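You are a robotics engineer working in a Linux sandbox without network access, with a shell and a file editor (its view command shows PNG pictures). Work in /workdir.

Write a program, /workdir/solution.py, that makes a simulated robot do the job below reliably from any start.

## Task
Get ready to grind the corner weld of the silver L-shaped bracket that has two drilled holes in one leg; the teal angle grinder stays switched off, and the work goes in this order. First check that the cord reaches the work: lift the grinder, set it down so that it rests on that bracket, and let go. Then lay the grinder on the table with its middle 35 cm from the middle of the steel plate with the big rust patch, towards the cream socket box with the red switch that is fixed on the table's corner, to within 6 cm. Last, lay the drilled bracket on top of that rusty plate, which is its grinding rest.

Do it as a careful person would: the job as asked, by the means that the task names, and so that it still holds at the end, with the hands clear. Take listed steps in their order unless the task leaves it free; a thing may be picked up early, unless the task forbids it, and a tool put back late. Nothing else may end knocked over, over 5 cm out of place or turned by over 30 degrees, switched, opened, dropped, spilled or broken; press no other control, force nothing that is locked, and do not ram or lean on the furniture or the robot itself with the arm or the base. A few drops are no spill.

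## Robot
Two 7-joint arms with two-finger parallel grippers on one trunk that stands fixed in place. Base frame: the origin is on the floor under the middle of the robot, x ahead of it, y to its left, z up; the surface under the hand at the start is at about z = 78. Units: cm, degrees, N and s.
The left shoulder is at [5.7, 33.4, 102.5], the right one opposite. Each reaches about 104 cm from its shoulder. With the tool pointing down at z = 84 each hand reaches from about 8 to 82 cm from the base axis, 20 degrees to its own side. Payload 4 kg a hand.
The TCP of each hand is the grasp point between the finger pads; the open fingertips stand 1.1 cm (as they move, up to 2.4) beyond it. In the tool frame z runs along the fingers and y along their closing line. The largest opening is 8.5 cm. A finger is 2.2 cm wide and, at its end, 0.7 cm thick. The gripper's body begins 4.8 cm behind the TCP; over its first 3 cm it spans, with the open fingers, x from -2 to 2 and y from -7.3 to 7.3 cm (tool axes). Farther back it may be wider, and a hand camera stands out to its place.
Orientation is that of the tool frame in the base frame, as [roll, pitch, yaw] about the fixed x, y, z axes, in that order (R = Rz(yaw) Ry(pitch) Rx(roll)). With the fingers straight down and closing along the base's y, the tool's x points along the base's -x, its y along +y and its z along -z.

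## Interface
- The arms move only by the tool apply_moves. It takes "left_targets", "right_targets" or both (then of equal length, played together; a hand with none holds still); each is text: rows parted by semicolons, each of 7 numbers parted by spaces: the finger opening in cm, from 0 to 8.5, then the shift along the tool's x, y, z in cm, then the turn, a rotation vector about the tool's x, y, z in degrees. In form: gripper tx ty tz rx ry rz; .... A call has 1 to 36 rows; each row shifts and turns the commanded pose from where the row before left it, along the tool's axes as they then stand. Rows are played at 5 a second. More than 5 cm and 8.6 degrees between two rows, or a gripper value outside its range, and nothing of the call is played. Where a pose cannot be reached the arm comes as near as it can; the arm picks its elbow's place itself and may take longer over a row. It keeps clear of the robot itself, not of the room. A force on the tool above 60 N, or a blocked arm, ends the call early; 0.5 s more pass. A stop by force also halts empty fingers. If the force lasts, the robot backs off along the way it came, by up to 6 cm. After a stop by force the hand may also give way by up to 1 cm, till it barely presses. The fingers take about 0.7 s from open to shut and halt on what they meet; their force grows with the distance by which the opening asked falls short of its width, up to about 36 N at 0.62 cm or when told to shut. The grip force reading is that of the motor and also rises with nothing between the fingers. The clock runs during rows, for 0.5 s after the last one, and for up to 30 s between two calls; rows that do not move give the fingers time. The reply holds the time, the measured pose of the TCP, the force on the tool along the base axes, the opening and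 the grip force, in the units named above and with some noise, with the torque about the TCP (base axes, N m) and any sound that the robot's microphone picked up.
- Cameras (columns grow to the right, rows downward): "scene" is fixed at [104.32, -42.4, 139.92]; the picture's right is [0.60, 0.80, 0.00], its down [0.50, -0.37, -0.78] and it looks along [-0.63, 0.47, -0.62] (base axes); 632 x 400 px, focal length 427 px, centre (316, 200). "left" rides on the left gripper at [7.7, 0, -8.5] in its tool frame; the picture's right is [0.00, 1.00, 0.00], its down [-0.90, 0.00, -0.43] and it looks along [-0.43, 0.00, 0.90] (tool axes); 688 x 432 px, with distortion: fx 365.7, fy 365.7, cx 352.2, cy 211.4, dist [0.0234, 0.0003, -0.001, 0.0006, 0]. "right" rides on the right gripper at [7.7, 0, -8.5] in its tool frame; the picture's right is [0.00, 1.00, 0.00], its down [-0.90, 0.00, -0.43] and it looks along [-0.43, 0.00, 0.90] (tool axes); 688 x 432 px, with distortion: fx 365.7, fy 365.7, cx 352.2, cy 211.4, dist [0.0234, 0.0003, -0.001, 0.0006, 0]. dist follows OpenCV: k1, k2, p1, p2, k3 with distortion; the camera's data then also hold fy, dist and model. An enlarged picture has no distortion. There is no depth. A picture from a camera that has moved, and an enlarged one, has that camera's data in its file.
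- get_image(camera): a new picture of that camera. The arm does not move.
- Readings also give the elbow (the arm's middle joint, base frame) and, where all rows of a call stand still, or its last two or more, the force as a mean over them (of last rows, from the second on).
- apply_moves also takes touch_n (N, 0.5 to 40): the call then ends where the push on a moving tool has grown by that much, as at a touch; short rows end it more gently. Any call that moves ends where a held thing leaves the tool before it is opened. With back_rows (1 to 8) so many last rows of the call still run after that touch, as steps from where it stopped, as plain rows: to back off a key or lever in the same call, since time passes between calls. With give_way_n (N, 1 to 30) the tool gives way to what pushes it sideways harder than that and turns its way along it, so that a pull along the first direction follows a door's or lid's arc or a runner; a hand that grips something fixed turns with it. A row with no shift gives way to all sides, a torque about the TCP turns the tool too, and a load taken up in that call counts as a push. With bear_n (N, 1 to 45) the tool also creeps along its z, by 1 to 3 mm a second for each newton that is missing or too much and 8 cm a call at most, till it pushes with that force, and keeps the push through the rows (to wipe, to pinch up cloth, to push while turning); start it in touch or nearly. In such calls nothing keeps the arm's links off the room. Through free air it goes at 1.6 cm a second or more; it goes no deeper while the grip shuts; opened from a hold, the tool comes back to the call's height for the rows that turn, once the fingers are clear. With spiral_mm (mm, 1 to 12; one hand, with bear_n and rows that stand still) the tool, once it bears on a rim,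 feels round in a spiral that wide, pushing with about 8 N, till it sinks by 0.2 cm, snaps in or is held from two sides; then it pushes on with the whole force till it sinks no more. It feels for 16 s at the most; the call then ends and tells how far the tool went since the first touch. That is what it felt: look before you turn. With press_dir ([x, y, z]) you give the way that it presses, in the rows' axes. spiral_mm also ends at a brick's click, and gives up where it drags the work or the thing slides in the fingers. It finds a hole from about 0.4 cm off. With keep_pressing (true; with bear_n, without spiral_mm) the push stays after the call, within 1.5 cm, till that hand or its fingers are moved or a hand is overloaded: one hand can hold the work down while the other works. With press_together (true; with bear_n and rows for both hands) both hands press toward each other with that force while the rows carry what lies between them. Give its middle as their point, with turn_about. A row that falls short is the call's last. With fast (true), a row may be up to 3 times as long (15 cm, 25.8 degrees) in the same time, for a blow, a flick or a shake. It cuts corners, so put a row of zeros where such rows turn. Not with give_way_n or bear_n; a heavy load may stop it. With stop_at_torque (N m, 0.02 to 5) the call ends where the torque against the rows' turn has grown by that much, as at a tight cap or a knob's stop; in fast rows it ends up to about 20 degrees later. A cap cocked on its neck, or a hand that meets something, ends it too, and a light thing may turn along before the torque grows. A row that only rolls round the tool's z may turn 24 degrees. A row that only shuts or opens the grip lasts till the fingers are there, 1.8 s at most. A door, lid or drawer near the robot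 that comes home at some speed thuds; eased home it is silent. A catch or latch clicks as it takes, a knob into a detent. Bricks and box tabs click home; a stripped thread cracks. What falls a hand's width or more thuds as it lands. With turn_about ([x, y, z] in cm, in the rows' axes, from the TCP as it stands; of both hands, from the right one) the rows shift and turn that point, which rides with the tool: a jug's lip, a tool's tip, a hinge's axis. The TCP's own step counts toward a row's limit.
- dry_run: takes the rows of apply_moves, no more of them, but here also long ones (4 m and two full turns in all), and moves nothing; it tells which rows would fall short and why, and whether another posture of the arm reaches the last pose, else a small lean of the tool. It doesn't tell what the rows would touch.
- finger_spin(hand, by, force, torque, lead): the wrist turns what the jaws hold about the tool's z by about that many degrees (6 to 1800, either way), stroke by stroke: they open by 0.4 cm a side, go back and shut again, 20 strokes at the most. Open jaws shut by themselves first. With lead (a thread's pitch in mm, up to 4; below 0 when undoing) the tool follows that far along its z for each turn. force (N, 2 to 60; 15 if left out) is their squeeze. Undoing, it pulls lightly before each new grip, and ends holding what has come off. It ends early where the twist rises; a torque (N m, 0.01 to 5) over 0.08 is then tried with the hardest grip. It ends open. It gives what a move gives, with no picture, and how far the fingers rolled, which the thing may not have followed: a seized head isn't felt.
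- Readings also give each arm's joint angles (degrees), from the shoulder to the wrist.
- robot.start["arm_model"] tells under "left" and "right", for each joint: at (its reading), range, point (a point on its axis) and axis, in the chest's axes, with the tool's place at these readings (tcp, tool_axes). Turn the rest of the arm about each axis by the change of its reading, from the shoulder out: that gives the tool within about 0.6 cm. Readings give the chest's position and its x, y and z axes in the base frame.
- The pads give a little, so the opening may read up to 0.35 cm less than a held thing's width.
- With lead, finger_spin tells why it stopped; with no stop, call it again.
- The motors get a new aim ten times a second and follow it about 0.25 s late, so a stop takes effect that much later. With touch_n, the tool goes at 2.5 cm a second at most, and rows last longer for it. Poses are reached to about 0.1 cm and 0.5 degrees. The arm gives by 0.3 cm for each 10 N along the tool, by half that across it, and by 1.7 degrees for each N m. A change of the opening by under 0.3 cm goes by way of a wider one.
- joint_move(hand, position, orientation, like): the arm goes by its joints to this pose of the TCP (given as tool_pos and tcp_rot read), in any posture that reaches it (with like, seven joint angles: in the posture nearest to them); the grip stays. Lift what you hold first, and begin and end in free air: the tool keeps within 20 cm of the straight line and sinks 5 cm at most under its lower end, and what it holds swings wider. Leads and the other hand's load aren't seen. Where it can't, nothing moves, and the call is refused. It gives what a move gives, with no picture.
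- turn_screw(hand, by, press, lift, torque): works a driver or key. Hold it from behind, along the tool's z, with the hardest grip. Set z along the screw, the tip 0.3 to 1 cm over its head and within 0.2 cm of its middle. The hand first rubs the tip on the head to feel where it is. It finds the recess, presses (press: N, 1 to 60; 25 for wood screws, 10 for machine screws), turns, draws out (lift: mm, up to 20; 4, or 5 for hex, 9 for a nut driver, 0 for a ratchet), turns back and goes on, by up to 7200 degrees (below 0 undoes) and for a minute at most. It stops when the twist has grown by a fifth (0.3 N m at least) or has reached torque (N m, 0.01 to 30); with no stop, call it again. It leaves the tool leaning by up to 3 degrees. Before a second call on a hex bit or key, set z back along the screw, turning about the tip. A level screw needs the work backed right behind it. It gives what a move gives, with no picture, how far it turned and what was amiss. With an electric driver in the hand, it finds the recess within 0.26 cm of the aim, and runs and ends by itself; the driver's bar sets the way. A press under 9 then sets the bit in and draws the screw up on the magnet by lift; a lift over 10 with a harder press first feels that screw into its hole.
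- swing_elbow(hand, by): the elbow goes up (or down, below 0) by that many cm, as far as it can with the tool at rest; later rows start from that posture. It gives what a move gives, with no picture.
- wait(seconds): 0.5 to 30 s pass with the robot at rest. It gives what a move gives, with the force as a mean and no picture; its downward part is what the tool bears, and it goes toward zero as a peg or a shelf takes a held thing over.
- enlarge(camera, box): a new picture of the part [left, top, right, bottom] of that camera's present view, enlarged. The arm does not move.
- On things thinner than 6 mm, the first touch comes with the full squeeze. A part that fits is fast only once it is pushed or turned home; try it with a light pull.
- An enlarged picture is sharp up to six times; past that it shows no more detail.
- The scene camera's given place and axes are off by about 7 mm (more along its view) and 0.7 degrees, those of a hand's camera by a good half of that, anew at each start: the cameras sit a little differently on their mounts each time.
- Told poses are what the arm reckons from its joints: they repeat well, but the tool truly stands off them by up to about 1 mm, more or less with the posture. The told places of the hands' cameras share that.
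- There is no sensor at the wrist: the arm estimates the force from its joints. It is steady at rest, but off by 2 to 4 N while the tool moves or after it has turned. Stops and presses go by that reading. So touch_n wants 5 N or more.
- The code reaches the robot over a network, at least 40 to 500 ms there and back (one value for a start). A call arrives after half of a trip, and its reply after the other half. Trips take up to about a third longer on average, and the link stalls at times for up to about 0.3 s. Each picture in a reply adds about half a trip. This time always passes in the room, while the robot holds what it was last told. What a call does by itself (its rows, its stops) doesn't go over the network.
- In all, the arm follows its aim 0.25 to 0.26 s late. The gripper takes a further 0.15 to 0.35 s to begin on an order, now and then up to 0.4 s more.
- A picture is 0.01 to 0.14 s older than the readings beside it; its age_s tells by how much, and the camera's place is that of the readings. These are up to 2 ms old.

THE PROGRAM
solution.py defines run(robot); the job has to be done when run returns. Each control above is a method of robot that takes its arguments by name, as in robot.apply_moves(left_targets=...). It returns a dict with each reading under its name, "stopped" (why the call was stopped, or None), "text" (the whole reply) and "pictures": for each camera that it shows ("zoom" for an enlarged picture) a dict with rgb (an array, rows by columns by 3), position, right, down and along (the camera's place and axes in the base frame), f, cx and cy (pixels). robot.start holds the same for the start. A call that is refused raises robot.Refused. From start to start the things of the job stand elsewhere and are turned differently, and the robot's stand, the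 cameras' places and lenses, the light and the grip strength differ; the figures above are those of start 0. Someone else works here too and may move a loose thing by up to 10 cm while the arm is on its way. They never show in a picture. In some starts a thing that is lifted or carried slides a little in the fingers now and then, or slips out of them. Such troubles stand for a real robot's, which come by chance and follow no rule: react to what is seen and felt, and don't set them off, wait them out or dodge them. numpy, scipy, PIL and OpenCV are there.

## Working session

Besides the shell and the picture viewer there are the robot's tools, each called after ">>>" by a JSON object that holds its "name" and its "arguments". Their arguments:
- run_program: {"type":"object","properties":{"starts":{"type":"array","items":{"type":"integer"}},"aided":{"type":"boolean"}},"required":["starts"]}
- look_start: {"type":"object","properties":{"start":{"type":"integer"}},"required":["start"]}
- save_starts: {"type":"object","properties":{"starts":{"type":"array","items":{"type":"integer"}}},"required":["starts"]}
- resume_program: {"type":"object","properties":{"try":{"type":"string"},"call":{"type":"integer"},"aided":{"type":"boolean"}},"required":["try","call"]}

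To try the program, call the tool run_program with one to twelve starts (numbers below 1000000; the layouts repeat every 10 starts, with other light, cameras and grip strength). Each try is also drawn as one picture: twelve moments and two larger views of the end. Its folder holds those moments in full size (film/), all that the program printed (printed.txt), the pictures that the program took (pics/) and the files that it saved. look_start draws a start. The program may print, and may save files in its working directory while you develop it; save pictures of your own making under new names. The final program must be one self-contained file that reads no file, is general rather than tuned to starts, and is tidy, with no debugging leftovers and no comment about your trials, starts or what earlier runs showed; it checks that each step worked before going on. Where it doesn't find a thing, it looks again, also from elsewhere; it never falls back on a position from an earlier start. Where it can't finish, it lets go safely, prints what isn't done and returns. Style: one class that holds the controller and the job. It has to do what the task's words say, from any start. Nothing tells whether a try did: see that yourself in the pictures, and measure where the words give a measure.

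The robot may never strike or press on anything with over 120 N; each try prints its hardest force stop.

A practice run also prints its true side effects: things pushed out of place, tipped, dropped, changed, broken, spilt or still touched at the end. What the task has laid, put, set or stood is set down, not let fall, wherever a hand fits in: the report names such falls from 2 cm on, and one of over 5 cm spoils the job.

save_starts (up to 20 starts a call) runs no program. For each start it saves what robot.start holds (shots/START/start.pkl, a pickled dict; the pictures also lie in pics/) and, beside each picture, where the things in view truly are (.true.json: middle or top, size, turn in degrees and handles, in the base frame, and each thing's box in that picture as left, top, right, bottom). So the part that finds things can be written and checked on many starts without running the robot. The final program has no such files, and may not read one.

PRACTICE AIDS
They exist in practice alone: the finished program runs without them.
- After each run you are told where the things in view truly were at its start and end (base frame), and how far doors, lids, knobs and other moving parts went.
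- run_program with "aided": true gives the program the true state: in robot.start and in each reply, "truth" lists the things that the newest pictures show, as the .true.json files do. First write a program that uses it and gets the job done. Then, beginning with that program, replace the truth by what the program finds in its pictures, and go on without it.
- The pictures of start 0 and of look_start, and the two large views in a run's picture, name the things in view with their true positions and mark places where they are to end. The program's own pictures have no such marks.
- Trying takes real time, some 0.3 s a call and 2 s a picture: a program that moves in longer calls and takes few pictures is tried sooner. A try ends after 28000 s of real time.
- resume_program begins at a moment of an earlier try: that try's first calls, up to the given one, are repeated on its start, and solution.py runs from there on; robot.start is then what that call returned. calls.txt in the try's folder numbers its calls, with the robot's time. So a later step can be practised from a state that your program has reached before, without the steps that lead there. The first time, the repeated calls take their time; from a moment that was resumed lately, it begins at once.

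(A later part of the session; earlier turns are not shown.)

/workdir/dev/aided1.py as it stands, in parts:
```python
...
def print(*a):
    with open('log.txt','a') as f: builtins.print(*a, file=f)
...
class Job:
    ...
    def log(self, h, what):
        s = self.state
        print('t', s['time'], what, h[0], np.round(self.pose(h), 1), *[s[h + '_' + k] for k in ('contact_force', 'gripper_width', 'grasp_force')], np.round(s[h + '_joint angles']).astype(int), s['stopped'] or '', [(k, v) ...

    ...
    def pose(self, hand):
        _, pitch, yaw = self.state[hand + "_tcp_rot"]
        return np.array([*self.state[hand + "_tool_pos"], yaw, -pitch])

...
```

View /tmp/a.png

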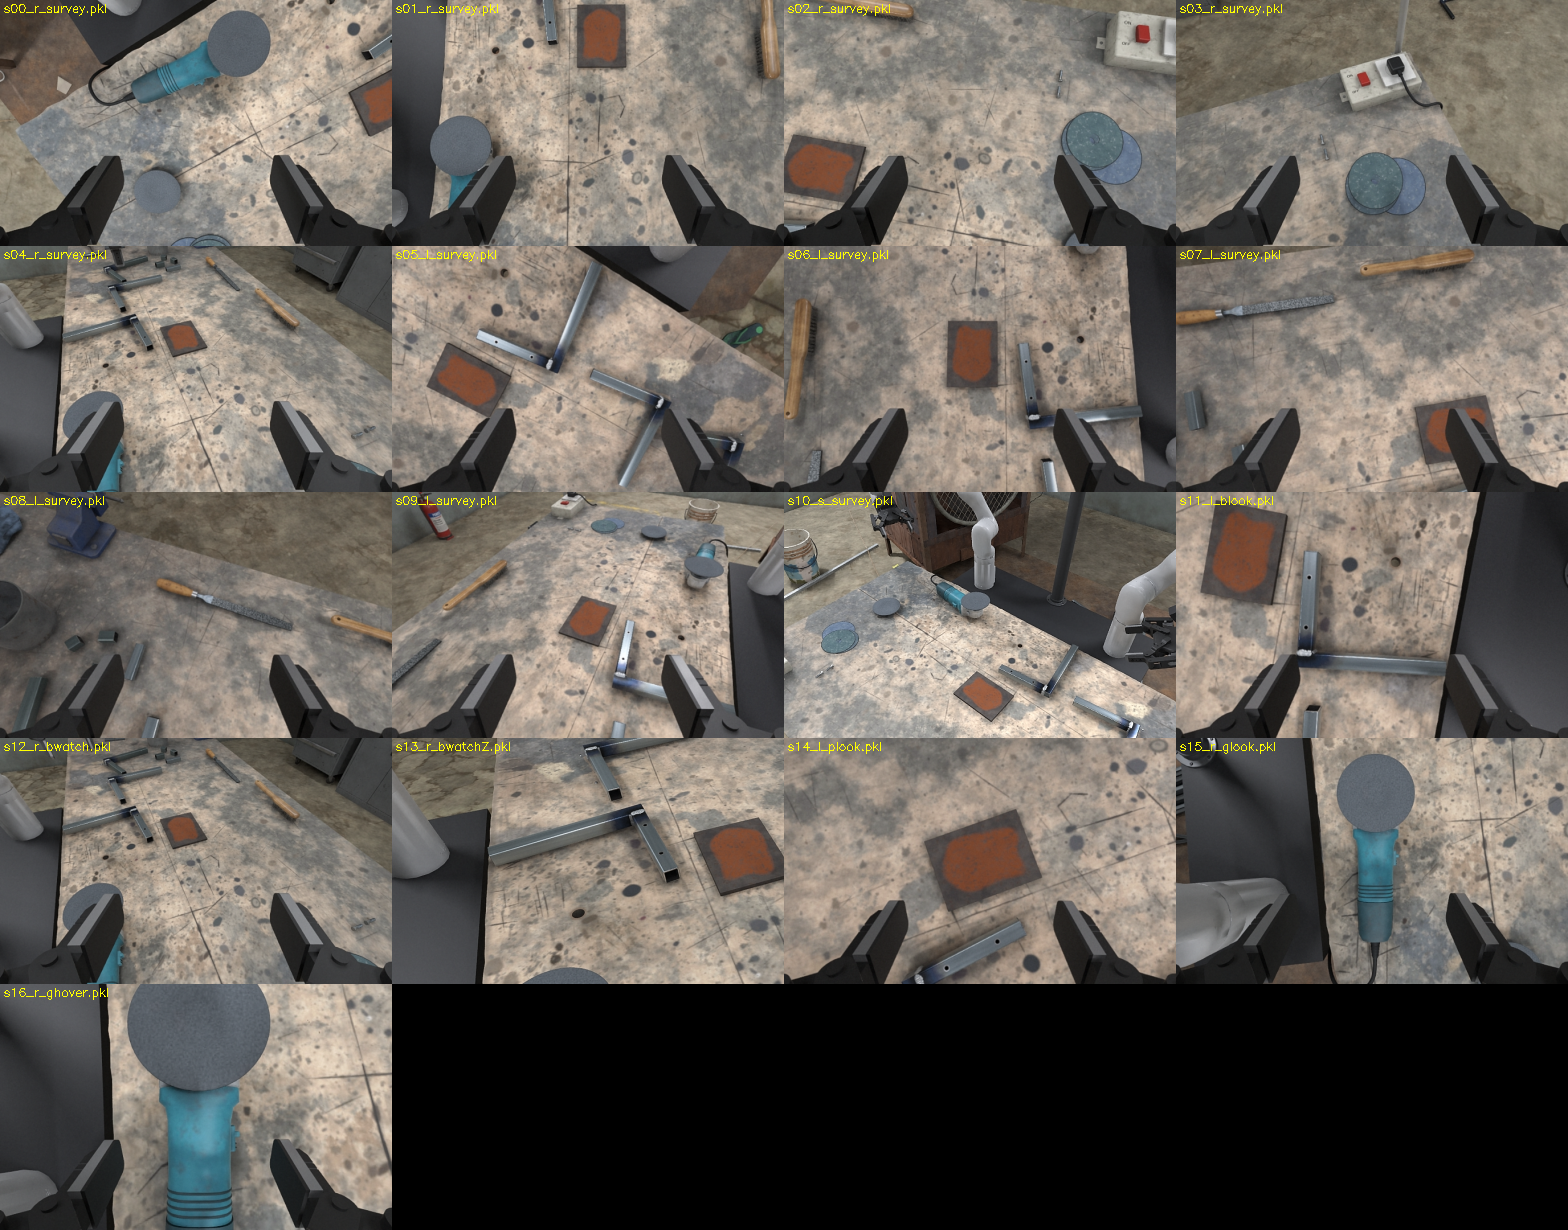

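```bash
mkdir -p /workdir/src && cd /workdir && cat > src/a_head.py <<'E'
"""Rest the angle grinder on the drilled bracket, lay it aside, then lay the bracket on the rusty plate.

Units are cm, degrees and N, in the base frame.
A tool pose is [x, y, z, yaw, lean]: yaw is where the camera side faces, lean tips the wrist away from that side.
A thing's pose is [x, y, z, heading, pitch, roll], with z the height of what it lies on.
"""
from itertools import combinations, product

import cv2
import numpy as np
from scipy import ndimage
from scipy.optimize import least_squares
from scipy.spatial.transform import Rotation

HANDS = ("right", "left")
OTHER = {"right": "left", "left": "right"}
MIRROR = {"right": 1.0, "left": -1.0}
SHOULDER = {"right": np.array([5.7, -33.4, 102.5]), "left": np.array([5.7, 33.4, 102.5])}
UPPER_ARM, FOREARM, HAND = 42.1, 31.4, 31.0
CAMERA_AT, CAMERA_LOOK = np.array([7.7, 0.0, -8.5]), np.array([-0.4305, 0.0, 0.9026])
OPEN = 8.5
AREA = (5.0, -90.0, 125.0, 90.0)


class Job:
    def __init__(self, robot):
        self.robot = robot
        self.state = robot.start
        self.opening = dict.fromkeys(HANDS, OPEN)
        self.table = 78.0
        self.mount = {camera: np.zeros(6) for camera in (*HANDS, "scene")}
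        self.white = {}

    # ---- geometry

    @staticmethod
    def wrap(angle):
        return (angle + 180.0) % 360.0 - 180.0

    @staticmethod
    def unit(angle):
        return np.stack([np.cos(np.radians(angle)), np.sin(np.radians(angle))], -1)

    @staticmethod
    def bearing(vector):
        return np.degrees(np.arctan2(vector[..., 1], vector[..., 0]))

    @staticmethod
    def length(vector):
        return np.linalg.norm(vector, axis=-1)

    @staticmethod
    def placed(points, pose):
        """Points of a thing's own frame in the base frame."""
        return Rotation.from_euler("ZYX", pose[3:], degrees=True).apply(points) + pose[:3]

    def frame(self, hand):
        return (np.array(self.state[hand + "_tool_pos"], float),
                Rotation.from_euler("xyz", self.state[hand + "_tcp_rot"], degrees=True).as_matrix())

E
cat > src/b_camera.py <<'E'
    # ---- cameras

    def develop(self, camera, raw):
        """A picture without distortion, with its camera's pose and the mask of what the robot does not hide."""
        lens = np.array([[raw["f"], 0, raw["cx"]], [0, raw.get("fy", raw["f"]), raw["cy"]], [0, 0, 1.0]])
        rgb = np.ascontiguousarray(raw["rgb"])
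        if raw.get("dist") is not None:
            rgb = cv2.undistort(rgb, lens, np.array(raw["dist"], float))
        told = np.array(raw["position"], float), np.array([raw["right"], raw["down"], raw["along"]], float)
        picture = {"camera": camera, "rgb": rgb, "lens": lens, "told": told}
        picture["position"], picture["axes"] = self.corrected(picture, self.mount[camera])
        picture["clear"] = self.clear_of_robot(picture)
        return picture

    @staticmethod
    def corrected(picture, mount):
        position, axes = picture["told"]
        return position + mount[:3] @ axes, Rotation.from_rotvec(mount[3:], degrees=True).as_matrix().T @ axes

    @staticmethod
    def project(picture, points):
        seen = (points - picture["position"]) @ (picture["lens"] @ picture["axes"]).T
        return np.where(seen[..., 2:] > 0.5, seen[..., :2] / np.maximum(seen[..., 2:], 0.5), -1e4)

    @staticmethod
    def unproject(picture, pixels, height):
        rays = np.insert(np.asarray(pixels, float), 2, 1.0, -1) @ np.linalg.inv(picture["lens"]).T @ picture["axes"]
        return picture["position"] + rays * (height - picture["position"][2]) / rays[..., 2:]

    @staticmethod
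    def sample(image, pixels):
        pixels = np.clip(pixels, -1e4, 1e4).astype(np.float32)
        if pixels.ndim == 2:
            return cv2.remap(image, pixels[None], None, cv2.INTER_LINEAR)[0]
        return cv2.remap(image, pixels, None, cv2.INTER_LINEAR)

    @staticmethod
    def plane(area, scale, height):
        """A level grid of points, x along its columns and y along its rows, scale of them to the cm."""
        x, y = np.meshgrid(np.arange(area[0], area[2], 1 / scale), np.arange(area[1], area[3], 1 / scale))
        return np.dstack([x, y, np.full_like(x, height)])

    def clear_of_robot(self, picture):
        clear = np.ones(picture["rgb"].shape[:2], np.uint8)
        ball = np.array([v for v in product((-1, 0, 1), repeat=3) if any(v)], float)
        ball /= self.length(ball)[:, None]
        for hand in HANDS:
            place, axes = self.frame(hand)
            gap = self.state[hand + "_gripper_width"] / 2
            tip = 2.5 - 1.3 * (gap / 4.25) ** 2
            pad = [(x, y, z) for x in (-1.2, 1.2) for y, z in ((gap, tip), (gap + 0.8, tip), (gap, tip - 4), (gap + 1.6, tip - 4))]
            link = [(x, y, z) for x in (-1.7, 1.7) for y, z in ((gap + 0.6, tip - 3.7), (gap + 1.6, tip - 3.7), (gap + 3.3, -6), (0.5, -8), (6, -9))]
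            solids = [place + np.multiply(part, [1, side, 1]) @ axes.T for part in (pad, link) for side in (-1, 1)]
            if hand != picture["camera"]:
                joints = [place - 10 * axes[:, 2], place - HAND * axes[:, 2], np.array(self.state[hand + "_elbow"]), SHOULDER[hand]]
                solids += [np.vstack([a + 6 * ball, b + 6 * ball]) for a, b in zip(joints, joints[1:])]
                solids.append(place + axes @ (CAMERA_AT - [0, 0, 2]) + 5 * ball)
            for solid in solids:
                ahead = solid[(solid - picture["position"]) @ picture["axes"][2] > 0.6]
                if len(ahead) > 2:
                    cv2.fillConvexPoly(clear, cv2.convexHull(self.project(picture, ahead).astype(np.int32)), 0)
        return cv2.erode(clear, np.ones((9, 9), np.uint8), borderValue=0).astype(np.float32)

    def from_above(self, picture, scale):
        """The picture's grey values laid out on the table's plane, and where they hold."""
        pixels = self.project(picture, self.plane(AREA, scale, self.table))
        grey = self.sample(cv2.cvtColor(picture["rgb"], cv2.COLOR_RGB2GRAY), pixels)
        return grey, self.sample(picture["clear"], pixels) > 0.99

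    def calibrate(self, pictures):
        """Find how the cameras sit on their mounts, and the table's height, from marks that two pictures share."""
        scale, sift, marks, pairs = 6.0, cv2.SIFT_create(1500, contrastThreshold=0.012), [], []
        for picture in pictures:
            grey, valid = self.from_above(picture, scale)
            points, codes = sift.detectAndCompute(grey, cv2.erode(valid.astype(np.uint8), np.ones((13, 13), np.uint8)))
            if len(points) > 20:
                marks.append((picture, np.array([p.pt for p in points]) / scale + AREA[:2], codes))
        for (one, spots_one, codes_one), (two, spots_two, codes_two) in combinations(marks, 2):
            near = (self.length(spots_one[:, None] - spots_two) < 8).astype(np.uint8)
            ranked = cv2.BFMatcher().knnMatch(codes_one, codes_two, 2, near)
            best = [m[0] for m in ranked if len(m) == 2 and m[0].distance < min(0.6 * m[1].distance, 220)]
            if len(best) >= 15:
                best = best[::len(best) // 100 + 1]
                ends = (one, spots_one[[m.queryIdx for m in best]]), (two, spots_two[[m.trainIdx for m in best]])
                pairs.append([(p, self.project(p, np.insert(spots, 2, self.table, 1))) for p, spots in ends])
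        spread, nominal = np.array([0.3] * 12 + [0.8] * 6 + [0.3]), self.table

        def misfit(errors):
            self.mount, self.table = dict(zip(self.mount, errors[:18].reshape(3, 6))), nominal + errors[18]
            for p in pictures:
                p["position"], p["axes"] = self.corrected(p, self.mount[p["camera"]])
            apart = [(self.unproject(*a, self.table) - self.unproject(*b, self.table))[:, :2].ravel() for a, b in pairs]
            return np.concatenate([0.1 * errors / spread, *apart])

        errors = np.zeros(19)
        for tolerance in (1.0, 0.12):
            errors = least_squares(misfit, errors, loss="cauchy", f_scale=tolerance, max_nfev=30).x
        self.residual = misfit(errors), len(pairs)  #DEV
        misfit(errors)

E
cat > dev/h.py <<'E'
import glob,pickle,numpy as np,cv2,time,sys,os
np.set_printoptions(precision=2,suppress=True,linewidth=170)
def load():
    ns={'__name__':'sol'}
    exec(compile(''.join(open(f).read() for f in sorted(glob.glob('/workdir/src/*.py'))),'sol','exec'),ns); return ns
ns=load(); Job=ns['Job']
class R: start={}
def pic(j,f):
    d=pickle.load(open(f,'rb')); j.state=d['st']; p=j.develop(d['cam'],d['pic']); p['truth']=d['truth']; p['name']=f.split('/')[-1][:-4]; p['st']=d['st']; return p
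def setup(run,cache=True):
    j=Job(R); c='/tmp/cal_%s.pkl'%run.strip('/').split('/')[-1]
    fs=[f for f in sorted(glob.glob(run+'/s*survey.pkl'))]
    if cache and os.path.exists(c):
        j.mount,j.table=pickle.load(open(c,'rb')); ps=[pic(j,f) for f in fs]
    else:
        ps=[pic(j,f) for f in fs]; j.calibrate(ps); pickle.dump((j.mount,j.table),open(c,'wb'))
    if hasattr(j,'balance'): j.balance(ps)
    return j,ps
def mont(ims,cols,out='/tmp/a.png'):
    ims=list(ims)
    while len(ims)%cols: ims.append(ims[0]*0)
    cv2.imwrite(out,np.vstack([np.hstack(ims[i:i+cols]) for i in range(0,len(ims),cols)]))
E
cat > /tmp/t1.py <<'E'
import sys; sys.path.insert(0,'/workdir/dev')
from h import *
for run in sorted(glob.glob('runs/015*'))+sorted(glob.glob('runs/009*')):
    t=time.time(); j,ps=setup(run,False); r,n=j.residual
    print(run[5:],n,len(r),'med %.3f'%np.median(abs(r)),'z %.2f'%j.table,*j.mount.values(),'%.1fs'%(time.time()-t))
j,ps=setup('runs/009_start1')
ims=[]
for f in ['s05_r_survey','s49_l_bhover','s50_l_blow','s51_l_bshut','s17_l_watch','s19_s_watch']:
    p=pic(j,'runs/009_start1/%s.pkl'%f); im=p['rgb'][...,::-1].copy(); im[...,2][p['clear']<.5]=120; ims.append(cv2.resize(im,(516,324)))
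mont(ims,3)
E
python3 /tmp/t1.py
```

```text
015_start10 41 5745 med 0.038 z 77.88 [ 0.11  0.41 -0.56 -0.05  0.05 -0.25] [ 0.04 -0.51 -1.09 -0.06  0.04  0.18] [ 0.54 -0.48  1.02 -0.44  0.29 -0.4 ] 7.6s
015_start11 42 6211 med 0.027 z 77.95 [-0.18  0.07 -0.13  0.36  0.17  0.03] [ 0.14 -0.18  0.46  0.4   0.08  0.25] [-0.03 -0.43 -0.27 -0.58 -0.66 -0.42] 6.7s
015_start12 44 6163 med 0.033 z 77.92 [-0.21  0.15 -0.26  0.19 -0.01 -0.02] [-0.    0.26 -0.23 -0.2   0.27 -0.15] [ 0.05  0.89 -0.74  0.12 -0.05 -0.37] 7.6s
015_start15 42 6181 med 0.033 z 78.02 [-0.03 -0.05 -0.24 -0.15 -0.05 -0.34] [ 0.01 -0.08 -0.82  0.01 -0.16  0.12] [ 0.5   0.5  -0.42 -0.02 -0.59 -0.21] 8.1s
015_start18 42 6149 med 0.027 z 77.92 [ 0.23  0.13 -0.08  0.14  0.13  0.33] [ 0.18 -0.28 -0.09 -0.16  0.43 -0.11] [-0.56  0.38  0.79 -0.01  0.05 -0.13] 8.3s
015_start19 47 6365 med 0.033 z 78.00 [-0.21  0.07 -0.27 -0.09  0.11 -0.07] [ 0.21 -0.12 -0.87  0.02  0.05 -0.12] [ 0.22 -0.1  -1.27  0.6   0.33  0.6 ] 8.1s
015_start3 41 5949 med 0.045 z 77.89 [ 0.24  0.    0.44  0.28 -0.41 -0.12] [-0.33  0.05  0.47  0.23 -0.11 -0.16] [-0.05 -0.28  0.32 -0.21 -0.29 -0.44] 6.4s
015_start6 41 5971 med 0.029 z 77.88 [ 0.12 -0.22  0.42 -0.12 -0.12 -0.26] [ 0.14  0.36 -0.46 -0.28 -0.11  0.4 ] [-0.28  0.9   0.47  0.54 -0.8   0.97] 7.7s
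009_start1 18 2705 med 0.041 z 77.82 [ 0.49 -0.15 -0.06 -0.53 -0.03  0.07] [-0.42 -0.29 -0.63 -0.37  0.03 -0.2 ] [ 0.21  0.14 -1.2   0.27 -0.33  0.15] 4.3s
009_start2 19 2679 med 0.033 z 78.02 [-0.09  0.56 -0.06  0.06 -0.13  0.26] [ 0.12 -0.4  -0.24 -0.03 -0.04  0.27] [ 0.31  0.39 -0.03  0.35  0.17  0.45] 4.2s
009_start8 18 2849 med 0.032 z 78.03 [0.2  0.19 0.16 0.11 0.14 0.55] [ 0.51  0.25 -0.36  0.28  0.13  0.1 ] [-0.88  0.1  -0.43  0.06 -0.25  0.91] 4.0s
```

View /tmp/a.png

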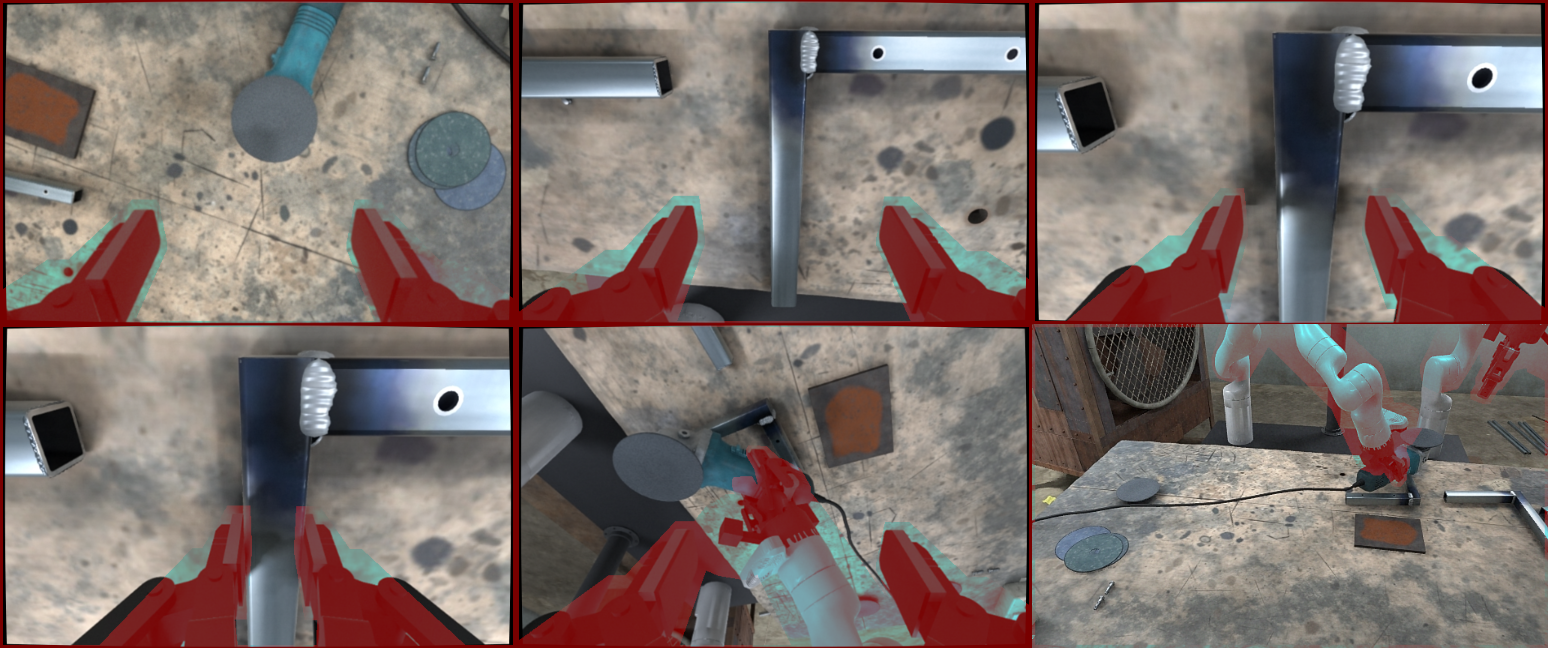

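```bash
cd /workdir && python3 - <<'E'
s=open('src/b_camera.py').read()
s=s.replace('''            rgb = cv2.undistort(rgb, lens, np.array(raw["dist"], float))
''','''            warp = cv2.initUndistortRectifyMap(lens, np.array(raw["dist"], float), None, lens, rgb.shape[1::-1], cv2.CV_32F)
            rgb = cv2.remap(rgb, *warp, cv2.INTER_CUBIC, borderMode=cv2.BORDER_REPLICATE)
''')
s=s.replace("(gap + 3.3, -6)","(gap + 4.2, -6.2)")
s+='''    def balance(self, pictures):
        """Take each camera's white from the bright parts of the table."""
        for camera in self.mount:
            shades = []
            for picture in (p for p in pictures if p["camera"] == camera):
                pixels = self.project(picture, self.plane((30, -45, 95, 45), 1, self.table))
                shades.append(self.sample(picture["rgb"], pixels)[self.sample(picture["clear"], pixels) > 0.99])
            shades = np.vstack(shades).astype(np.float32)
            self.white[camera] = np.median(shades[shades.sum(1) >= np.percentile(shades.sum(1), 60)], 0)

    def colours(self, picture):
        """Brightness, redness and blueness of each pixel, as logarithms relative to the table."""
        if "colours" not in picture:
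            rgb = cv2.GaussianBlur(picture["rgb"].astype(np.float32), (0, 0), 0.8)
            red, green, blue = cv2.split(np.log(rgb / self.white[picture["camera"]] + 0.05))
            picture["colours"] = cv2.merge([green, red - green, blue - green])
        return picture["colours"]

'''
open('src/b_camera.py','w').write(s)
E
cat >> dev/h.py <<'E'
def truth(p,name):
    o=p['truth'].get({'grinder':'angle grinder','bracket':'drilled steel bracket','plate':'rusty base plate'}[name])
    if o is None: return None
    x,y,z=o['centre']; a=o['yaw']
    if name=='grinder': return np.array([x,y,z-3.3,a,0,0.])
    if name=='plate': return np.array([x,y,z-.4,a,0,0.])
    c=np.array([x,y])-9.7*Job.unit(a)-12.6*Job.unit(a-90); return np.array([*c,z-1.3,a-90,0,0.])
E
cat > /tmp/t2.py <<'E'
import sys; sys.path.insert(0,'/workdir/dev')
from h import *
pts={'teal':('grinder',[(x,y,6) for x in (-1,1,3) for y in(-1,0,1)]),'cap':('grinder',[(x,y,5.5) for x in (-10,-8,-6) for y in(-1,0,1)]),'disc':('grinder',[(x,y,9) for x in (9,11,13) for y in(-2,0,2)]),
'rust':('plate',[(x,y,.8) for x in (-3,0,3) for y in(-2,0,2)]),'rim':('plate',[(x,y,.8) for x in (-7,0,7) for y in(-5.3,5.3)]),'leg':('bracket',[(x,1.25,2.5) for x in (10,14,18)]),'leg2':('bracket',[(1.25,x,2.5) for x in (9,11,13)]),'corner':('bracket',[(x,1,2.5) for x in (1,2,3)])}
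acc={k:[] for k in pts}; ims=[]
for run in sorted(glob.glob('runs/015*')):
    j,ps=setup(run)
    for f in sorted(glob.glob(run+'/s*.pkl')):
        p=pic(j,f)
        for k,(n,P) in pts.items():
            uv=j.project(p,j.placed(np.array(P,float),truth(p,n)))
            if (j.sample(p['clear'],uv)>.9).all(): acc[k].append(np.median(j.sample(j.colours(p),uv),0))
        if run[-2:] in('t3','10') and p['name'][:3] in('s04','s10','s09','s15','s01'):
            g=truth(p,'grinder'); d=j.placed(np.array([[0,0,0.]]),g)[0]-p['position']
            if p['name'][:3]=='s15':
                X,Y=np.meshgrid(np.arange(-16,19,.05),np.arange(7,-7,-.05)); P=np.dstack([X,Y,0*X+3.5])
                im=j.sample(p['rgb'],j.project(p,j.placed(P.reshape(-1,3),g).reshape(P.shape)))[...,::-1].copy()
                for x in range(-16,19):
                    for y in range(-7,8): cv2.circle(im,((x+16)*20,(7-y)*20),2 if x%5==0 and y%5==0 else 1,(0,0,255) if x*y==0 else (0,255,255),-1)
                ims.append(im)
for k,v in acc.items():
    v=np.array(v); print(k,len(v),np.median(v,0),np.percentile(v,3,axis=0),np.percentile(v,97,axis=0))
j,ps=setup('runs/009_start1')
for f in ['runs/011_start4/s08_s_zZ.pkl','runs/009_start1/s23_l_restZ.pkl']+sorted(glob.glob('runs/014_start4/s*held.pkl'))[:1]+['runs/013_start7/s03_r_held.pkl']:
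    ims.append(cv2.resize(pickle.load(open(f,'rb'))['pic']['rgb'][...,::-1],(700,440)))
cv2.imwrite('/tmp/a.png',np.vstack([np.hstack(ims[i:i+2]) for i in (0,2,4)]))
E
python3 /tmp/t2.py
```

```text
teal 49 [-0.15 -0.61  0.21] [-0.38 -0.72  0.18] [-0.02 -0.33  0.22]
cap 46 [-0.56 -0.33  0.17] [-0.7  -0.39  0.15] [-0.31 -0.2   0.18]
disc 50 [-0.43 -0.14  0.16] [-0.55 -0.14  0.15] [-0.32 -0.13  0.16]
rust 83 [-0.69  0.39 -0.23] [-0.81  0.37 -0.27] [-0.62  0.41 -0.21]
rim 62 [-0.72 -0.    0.05] [-0.81 -0.01  0.03] [-0.62  0.02  0.07]
leg 52 [-0.44 -0.16  0.13] [-0.61 -0.18  0.12] [ 0.26 -0.15  0.16]
leg2 78 [-0.37 -0.16  0.14] [-0.59 -0.17  0.11] [ 0.4  -0.14  0.16]
corner 60 [-1.32 -0.2   0.29] [-1.53 -0.23  0.16] [-0.24 -0.08  0.34]
```

View /tmp/a.png

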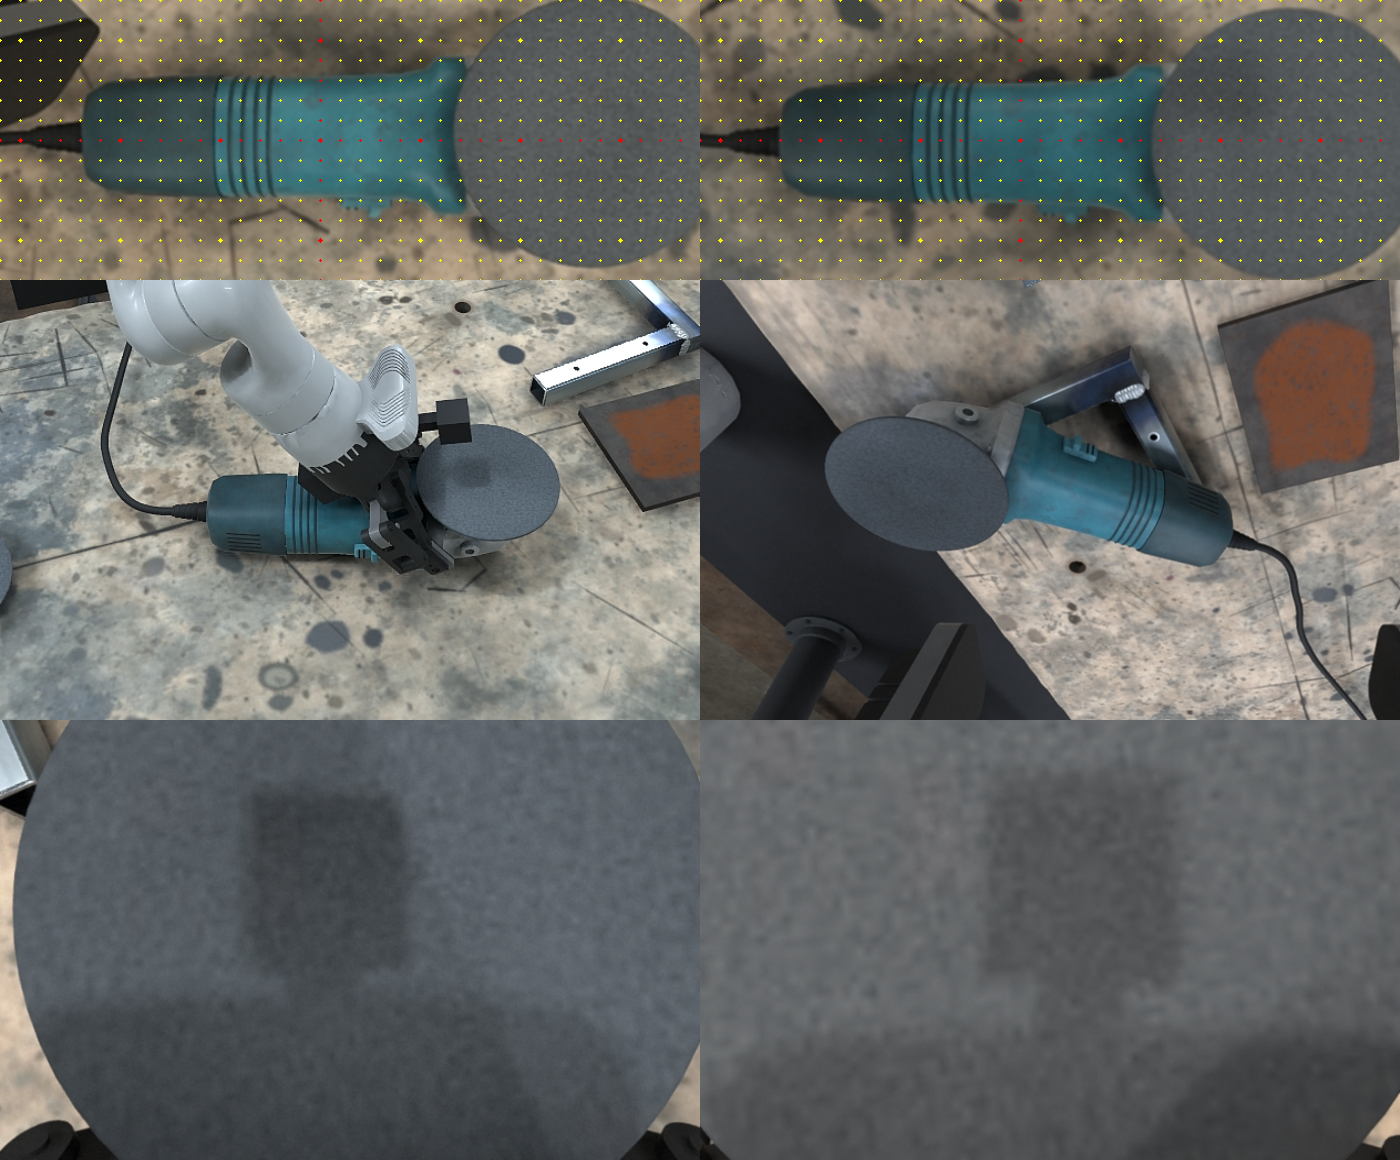

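```bash
cd /workdir && python3 - <<'E'
s=open('src/a_head.py').read()
s=s.replace("from itertools import","from collections import namedtuple\nfrom itertools import")
s=s.replace('''AREA = (5.0, -90.0, 125.0, 90.0)
''','''AREA = (5.0, -90.0, 125.0, 90.0)

# A convex piece of a thing: its colour as colours() gives it, how far off it is no longer that colour, and whether
# its outline is sharp enough to measure.
Part = namedtuple("Part", "points colour spread sharp")
''')
s=s.replace('''        self.white = {}
''','''        self.white = {}
        self.shapes = self.make_shapes()
''')
open('src/a_head.py','w').write(s)
E
cat > src/c_find.py <<'E'
    # ---- finding things

    @staticmethod
    def make_shapes(q=(11.2, 9.0, 5.75, -11.9, 3.05, 3.05, 3.0, 3.8, 3.4, 6.5, 25.2, 19.4, 0.0, 0.0, 0.0)):
        def block(*spans):
            return np.array(list(product(*spans)), float)

        def barrel(sections, squareness):
            across, up = np.sign(ring.T) * np.abs(ring.T) ** (2 / squareness)
            return np.vstack([np.stack([x - 0.04 * h * up, w * across, q[6] + 0.04 * x + h * up], 1) for x, w, h in sections])

        ring = Job.unit(np.arange(0.0, 360.0, 7.5))
        disc = np.column_stack([q[0] + q[2] * ring[:, 0], q[14] + q[2] * ring[:, 1], q[1] + 0.04 * q[2] * ring[:, 0]])
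        steel = (-0.45, -0.16, 0.16), (8.0, 0.17, 0.21)
        e = q[12]
        return {
            "grinder": [Part(disc, (-0.43, -0.14, 0.16), (0.55, 0.16, 0.16), True),
                        Part(barrel([(-5.0, q[4], q[5]), (4.6, q[4], q[5])], 2.8), (-0.3, -0.6, 0.2), (4.0, 0.52, 0.5), True),
                        Part(barrel([(q[3], 1.3, 1.3), (q[3] + 0.6, 2.4, 2.4), (-9.0, 2.8, 2.8), (-5.0, q[4], q[5])], 2.8), (-0.7, -0.34, 0.17), (2.0, 0.32, 0.4), True),
                        Part(barrel([(4.6, 3.1, 3.1), (q[9], q[7], q[8]), (8.5, q[7], q[8])], 4.0), (-0.3, -0.6, 0.2), (4.0, 0.52, 0.5), True),
                        Part(barrel([(8.5, 3.8, 3.4), (14.5, 2.5, 2.5)], 4.0), (-0.3, -0.08, 0.1), (1.0, 0.15, 0.15), False)],
            "bracket": [Part(block((-e, q[10]), (-e, 2.5 + e), (0, 2.5)), *steel, True),
                        Part(block((-e, 2.5 + e), (2.5, q[11]), (0, 2.5)), *steel, True)],
            "plate": [Part(block((-5, 5), (-3.5, 3.5), (0.8,)), (-0.7, 0.39, -0.23), (1.0, 0.22, 0.2), False),
                      Part(block((-8 - q[13], 8 + q[13]), (-6 - q[13], 6 + q[13]), (0, 0.8)), (-0.85, 0.0, 0.05), (0.8, 0.3, 0.3), True)]}

    def unlike(self, picture, pixels, part):
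        """How unlike the part's colour the picture is at these pixels, from 0 to 1."""
        return np.minimum(self.length((self.sample(self.colours(picture), pixels) - part.colour) / part.spread), 1.0)

    def candidates(self, name, pictures, area, height, count):
        """The poses at which the thing's top view matches the pictures' colours best."""
        scale, half, maps = 2.0, 58, []
        parts = [part for part in self.shapes[name] if part.sharp or name == "plate"]
        for part in parts:
            grid = self.plane(area, scale, height + np.percentile(part.points[:, 2], 60))
            total, weight = 0.0, 1e-9
            for picture in pictures:
                pixels = self.project(picture, grid)
                worth = self.sample(picture["clear"], pixels) * (50 / self.length(grid - picture["position"])) ** 4
                total, weight = total + worth * (1 - self.unlike(picture, pixels, part)), weight + worth
            maps.append((total / weight).astype(np.float32))
        best, turn = np.zeros_like(maps[0]), np.zeros_like(maps[0])
        for heading in range(0, 180 if name == "plate" else 360, 5):
            label = np.zeros((2 * half + 1, 2 * half + 1), np.uint8)
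            for k, part in reversed(list(enumerate(parts, 1))):
                corners = self.placed(part.points, np.array([0, 0, 0, heading, 0, 0]))[:, :2] * scale + half
                cv2.fillConvexPoly(label, cv2.convexHull(np.round(corners * 16).astype(np.int32)), k, shift=4)
            score = 0.0
            for k, likeness in enumerate(maps, 1):
                inside = (label == k).astype(np.float32)
                around = cv2.dilate(inside, np.ones((7, 7), np.uint8)) * (label != k) * (label == 0 if part.sharp else 1)
                score += cv2.filter2D(likeness, -1, inside / inside.sum() - around / max(around.sum(), 1), borderType=cv2.BORDER_CONSTANT)
            turn, best = np.where(score > best, heading, turn), np.maximum(score, best)
        poses = []
        for _ in range(count):
            _, top, _, (column, row) = cv2.minMaxLoc(best)
            if top > 0.06 * len(parts):
                poses.append(np.array([*grid[row, column, :2], height, turn[row, column], 0, 0], float))
                self.tops = getattr(self, 'tops', []) + [top / len(parts)]  #DEV
            cv2.circle(best, (column, row), 7, 0, -1)
        return poses

    def outline(self, name, pose, picture, cover):
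        """For each sharp part, points of its outline that are in view, with their outward directions in the picture."""
        parts = self.shapes[name]
        flat = [self.project(picture, self.placed(part.points, pose)).astype(np.float32) for part in parts]
        covers = [self.project(picture, solid).astype(np.float32) for solid in cover]
        for k, part in enumerate(parts):
            if not part.sharp or flat[k].min() <= -1e4:
                continue
            order, points, outward = cv2.convexHull(flat[k], returnPoints=False)[:, 0], [], []
            for a, b in zip(order, np.roll(order, -1)):
                count, side = int(self.length(part.points[b] - part.points[a]) / 0.6 + 0.4), flat[k][b] - flat[k][a]
                points += [part.points[a] + (i + 0.5) / count * (part.points[b] - part.points[a]) for i in range(count)]
                outward += [np.array([side[1], -side[0]]) / self.length(side)] * count
            points, outward = np.array(points), np.array(outward)
            clear = picture["clear"].copy()
            on_top = part.points[:, 2].min() > max(p.points[:, 2].max() for p in parts if p is not part)
            for other in covers + ([] if on_top else flat[:k] + flat[k + 1:]):
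                cv2.fillConvexPoly(clear, cv2.convexHull(other.astype(np.int32)), 0)
            shown = self.sample(clear, self.project(picture, self.placed(points, pose)) + 3 * outward) > 0.99
            if shown.any():
                yield part, points[shown], outward[shown]

    def edges(self, name, pose, picture, reach, cover):
        """Where the picture shows the thing's outline, sought within reach of where this pose puts it."""
        steps = np.arange(-13, 14)
        for part, points, outward in self.outline(name, pose, picture, cover):
            spots = self.placed(points, pose)
            pixels, size = self.project(picture, spots), picture["lens"][0, 0] / self.length(spots - picture["position"])
            stride = np.maximum(reach * size / 10, 0.5)[:, None] * outward
            lines = pixels[:, None] + steps[:, None] * stride[:, None]
            along = (0.2 * size[:, None] * outward[:, ::-1] * [1, -1])[:, None]
            profile = np.mean([self.unlike(picture, lines + shift * along, part) for shift in (-1, 0, 1)], 0)
            rise = ndimage.correlate1d(profile, np.array([-1, -2, -2, 0, 2, 2, 1]) / 5, axis=1)
            rise *= ndimage.minimum_filter1d(self.sample(picture["clear"], lines), 5, axis=1) * (1 - (steps / 16) ** 2)
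            peak = 3 + rise[:, 3:-3].argmax(1)
            before, top, after = (rise[np.arange(len(peak)), peak + i] for i in (-1, 0, 1))
            offset = steps[peak] + np.clip((after - before) / np.maximum(2 * (2 * top - before - after), 1e-6), -1, 1)
            yield picture, points, outward, pixels + offset[:, None] * stride, 0.05 * size + 0.6, np.clip(top / 0.2, 0, 1)

    def refine(self, name, pose, pictures, loose=False, cover=(), reaches=(2.0, 1.2, 0.7, 0.45)):
        """Fit the pose to the outline; gives it, the share of the outline that agrees, and the length seen."""
        start, share, seen = pose, 0.0, 0.0
        freedom = np.array([5, 5, 1.0, 20, 4, 4] if loose else [5, 5, 0.003, 20, 0.01, 0.01])
        for reach in reaches:
            found = [edge for picture in pictures for edge in self.edges(name, pose, picture, reach, cover)]
            if not found:
                return pose, 0.0, 0.0
            trust = np.concatenate([edge[5] for edge in found])

            def gaps(guess):
                return np.concatenate([((self.project(picture, self.placed(points, guess)) - pixels) * outward).sum(1) / blur
                                       for picture, points, outward, pixels, blur, _ in found])

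            pose = least_squares(lambda guess: np.append(trust * gaps(guess), (guess - start) / freedom), pose,
                                 loss="cauchy", f_scale=3 * reach, x_scale=freedom, max_nfev=15).x
            share, seen = np.mean((np.abs(gaps(pose)) < 2.2) & (trust > 0.45)), 0.6 * len(trust)
        return pose, share, seen

E
cat > /tmp/t3.py <<'E'
import sys; sys.path.insert(0,'/workdir/dev')
from h import *
def draw(j,name,pose,p,reach=.45,size=(516,324),crop=True):
    im=p['rgb'][...,::-1].copy(); S=3; im=cv2.resize(im,None,fx=S,fy=S,interpolation=cv2.INTER_CUBIC); allp=[]
    for _,pts,out,px,blur,tr in j.edges(name,pose,p,reach,()):
        for a,b,t in zip(j.project(p,j.placed(pts,pose)),px,tr):
            cv2.circle(im,tuple(int(S*v+1.5) for v in a),2,(0,255,255),-1); cv2.circle(im,tuple(int(S*v+1.5) for v in b),2,(0,0,255) if t>.45 else (255,0,0),-1); allp.append(a*S)
    if crop and allp:
        allp=np.array(allp); c=(allp.min(0)+allp.max(0))/2; w=max(np.ptp(allp[:,0]),np.ptp(allp[:,1])*size[0]/size[1])+60
        im=cv2.getRectSubPix(im,(int(w),int(w*size[1]/size[0])),tuple(map(float,c)))
    return cv2.resize(im,size,interpolation=cv2.INTER_AREA)
if __name__=='__main__':
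  ims=[]
  for run in sorted(glob.glob('runs/015*')):
    j,ps=setup(run)
    for name,tag in (('grinder','glook'),('bracket','blook'),('plate','plook')):
        t=time.time(); T=truth(ps[-1],name); j.tops=[]
        c=j.candidates(name,ps,ns['AREA'],j.table,4); t1=time.time()
        rs=[j.refine(name,q,ps) for q in c]
        k=np.argmin([np.hypot(*(r[0]-T)[:2]) for r in rs]); e=rs[k][0]-T; e[3]=(e[3]+90)%180-90 if name=='plate' else j.wrap(e[3])
        p=pic(j,glob.glob(run+'/*'+tag+'.pkl')[0]); r=j.refine(name,rs[k][0],[p],True); e2=r[0]-T; e2[3]=(e2[3]+90)%180-90
        print(run[9:],name[0],k,e[[0,1,3]],np.array(j.tops),np.array([r[1] for r in rs]),'|',e2,'%.2f %d'%r[1:],'%.1f %.1f'%(t1-t,time.time()-t1))
        if run[-2:] in('t6','10','19'): ims.append(draw(j,name,T,p))
  mont(ims,3)
E
cp /tmp/t3.py dev/t3.py; python3 /tmp/t3.py
```

```text
start10 g 1 [ 0.17 -0.28 -0.45] [0.65 0.44 0.3  0.27] [0.89 0.89 0.89 0.15] | [ 0.2  -0.18  0.24 -0.05  1.03  0.16] 0.97 78 2.5 1.8
start10 b 0 [-0.03 -0.15 -0.8 ] [0.55 0.46 0.45 0.38] [0.62 0.51 0.51 0.45] | [ 2.4   2.13 -6.7  -1.49  4.16 -0.04] 0.91 85 1.3 0.9
start10 p 0 [ 0.1  -0.    0.02] [0.56 0.25 0.25 0.14] [0.86 0.48 0.48 0.35] | [ 0.16  0.02  0.04 -0.03 -0.04  0.13] 0.97 56 0.8 0.6
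start11 g 0 [ 0.13 -0.06  0.07] [0.57 0.41 0.25 0.22] [0.91 0.91 0.17 0.33] | [ 0.14 -0.12  0.05 -0.12  1.52 -0.1 ] 0.94 64 2.2 1.9
start11 b 0 [-0.09 -0.18 -0.66] [0.55 0.45 0.42 0.34] [0.64 0.51 0.57 0.52] | [ 2.14  1.82 -5.91 -1.37  3.57  0.53] 0.89 88 1.0 0.8
start11 p 1 [ 0.04 -0.   -0.07] [0.58 0.28 0.25 0.14] [0.96 0.96 0.43 0.4 ] | [ 0.11 -0.   -0.12 -0.02 -0.    0.02] 0.98 56 0.7 0.6
start12 g 0 [ 0.01 -0.03 -0.23] [0.64 0.4  0.31 0.24] [0.87 0.68 0.24 0.13] | [ 0.13 -0.11  0.24 -0.33  1.48 -0.06] 0.96 79 2.2 1.9
start12 b 0 [ 0.01 -0.12 -0.67] [0.57 0.47 0.47 0.37] [0.67 0.5  0.53 0.47] | [ 2.27  1.7  -5.65 -1.78  5.87  1.43] 0.88 85 1.1 0.8
start12 p 0 [ 0.2  -0.01  0.03] [0.58 0.27 0.25 0.16] [0.98 0.51 0.48 0.43] | [ 0.17  0.03  0.04  0.02 -0.72  0.34] 0.96 56 0.6 0.5
start15 g 1 [0.01 0.11 0.05] [0.73 0.45 0.34 0.25] [0.86 0.87 0.81 0.42] | [-0.07  0.05 -0.02 -0.48  1.52 -1.12] 0.94 80 2.0 1.5
start15 b 0 [-0.18 -0.07 -0.68] [0.57 0.48 0.47 0.38] [0.63 0.53 0.52 0.44] | [ 1.73  1.58 -4.92 -1.53  4.41 -0.3 ] 0.88 86 1.3 1.0
start15 p 1 [-0.08  0.09 -0.19] [0.56 0.25 0.25 0.14] [0.97 0.98 0.42 0.4 ] | [-0.12  0.04 -0.16 -0.13 -0.53 -0.17] 0.99 56 0.6 0.5
start18 g 1 [-0.02  0.18 -0.65] [0.66 0.44 0.28 0.26] [0.89 0.89 0.12 0.25] | [ 0.08 -0.04  0.25 -0.56  1.56 -0.46] 0.94 80 2.0 1.5
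start18 b 0 [-0.07 -0.07 -0.61] [0.54 0.44 0.41 0.37] [0.69 0.54 0.52 0.55] | [ 1.94  1.71 -5.03 -1.34  3.64 -1.26] 0.87 87 1.2 0.7
start18 p 0 [ 0.04  0.06 -0.06] [0.58 0.29 0.26 0.16] [0.99 0.99 0.46 0.45] | [ 0.06  0.02 -0.04 -0.1  -0.09 -0.08] 1.00 56 0.7 0.6
start19 g 1 [ 0.05 -0.13  0.03] [0.63 0.43 0.31 0.24] [0.88 0.83 0.23 0.3 ] | [ 0.01  0.07  0.15 -0.13  1.99 -1.25] 0.97 70 2.1 2.1
start19 b 0 [ 0.09 -0.14 -0.72] [0.56 0.46 0.46 0.35] [0.65 0.52 0.54 0.51] | [ 2.34  1.83 -5.85 -1.55  4.67  0.26] 0.88 86 1.3 1.2
start19 p 0 [ 0.23 -0.02 -0.14] [0.6  0.28 0.26 0.15] [0.98 0.5  0.49 0.39] | [ 0.23 -0.02  0.07 -0.14  0.05  0.51] 0.99 56 0.9 0.8
start3 g 1 [ 0.32  0.12 -0.03] [0.71 0.44 0.32 0.27] [0.86 0.86 0.22 0.16] | [ 0.2  -0.06  0.11 -0.45  1.12 -0.59] 0.96 79 2.7 2.4
start3 b 0 [-0.1  -0.06 -0.57] [0.57 0.47 0.47 0.37] [0.7  0.53 0.55 0.21] | [ 0.26 -0.02  1.15 -0.96  2.63 -6.2 ] 0.76 83 1.1 0.7
start3 p 0 [0.05 0.09 0.07] [0.59 0.28 0.27 0.14] [0.94 0.94 0.53 0.14] | [ 0.05  0.15 -0.08  0.05 -0.3   0.37] 0.99 56 0.7 0.7
start6 g 1 [-0.21  0.08 -0.41] [0.56 0.33 0.29 0.21] [0.89 0.89 0.17 0.16] | [-0.08 -0.13  0.08 -0.6   1.55 -1.17] 0.95 79 2.2 1.4
start6 b 0 [-0.16 -0.13 -0.77] [0.53 0.43 0.43 0.34] [0.67 0.52 0.56 0.48] | [ 1.84  1.46 -4.93 -1.58  4.55  0.18] 0.88 86 1.0 0.8
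start6 p 1 [-0.07 -0.05 -0.2 ] [0.58 0.28 0.25 0.15] [0.99 0.99 0.44 0.45] | [-0.09 -0.14 -0.19 -0.23 -0.01  0.34] 1.00 56 0.8 0.7
```

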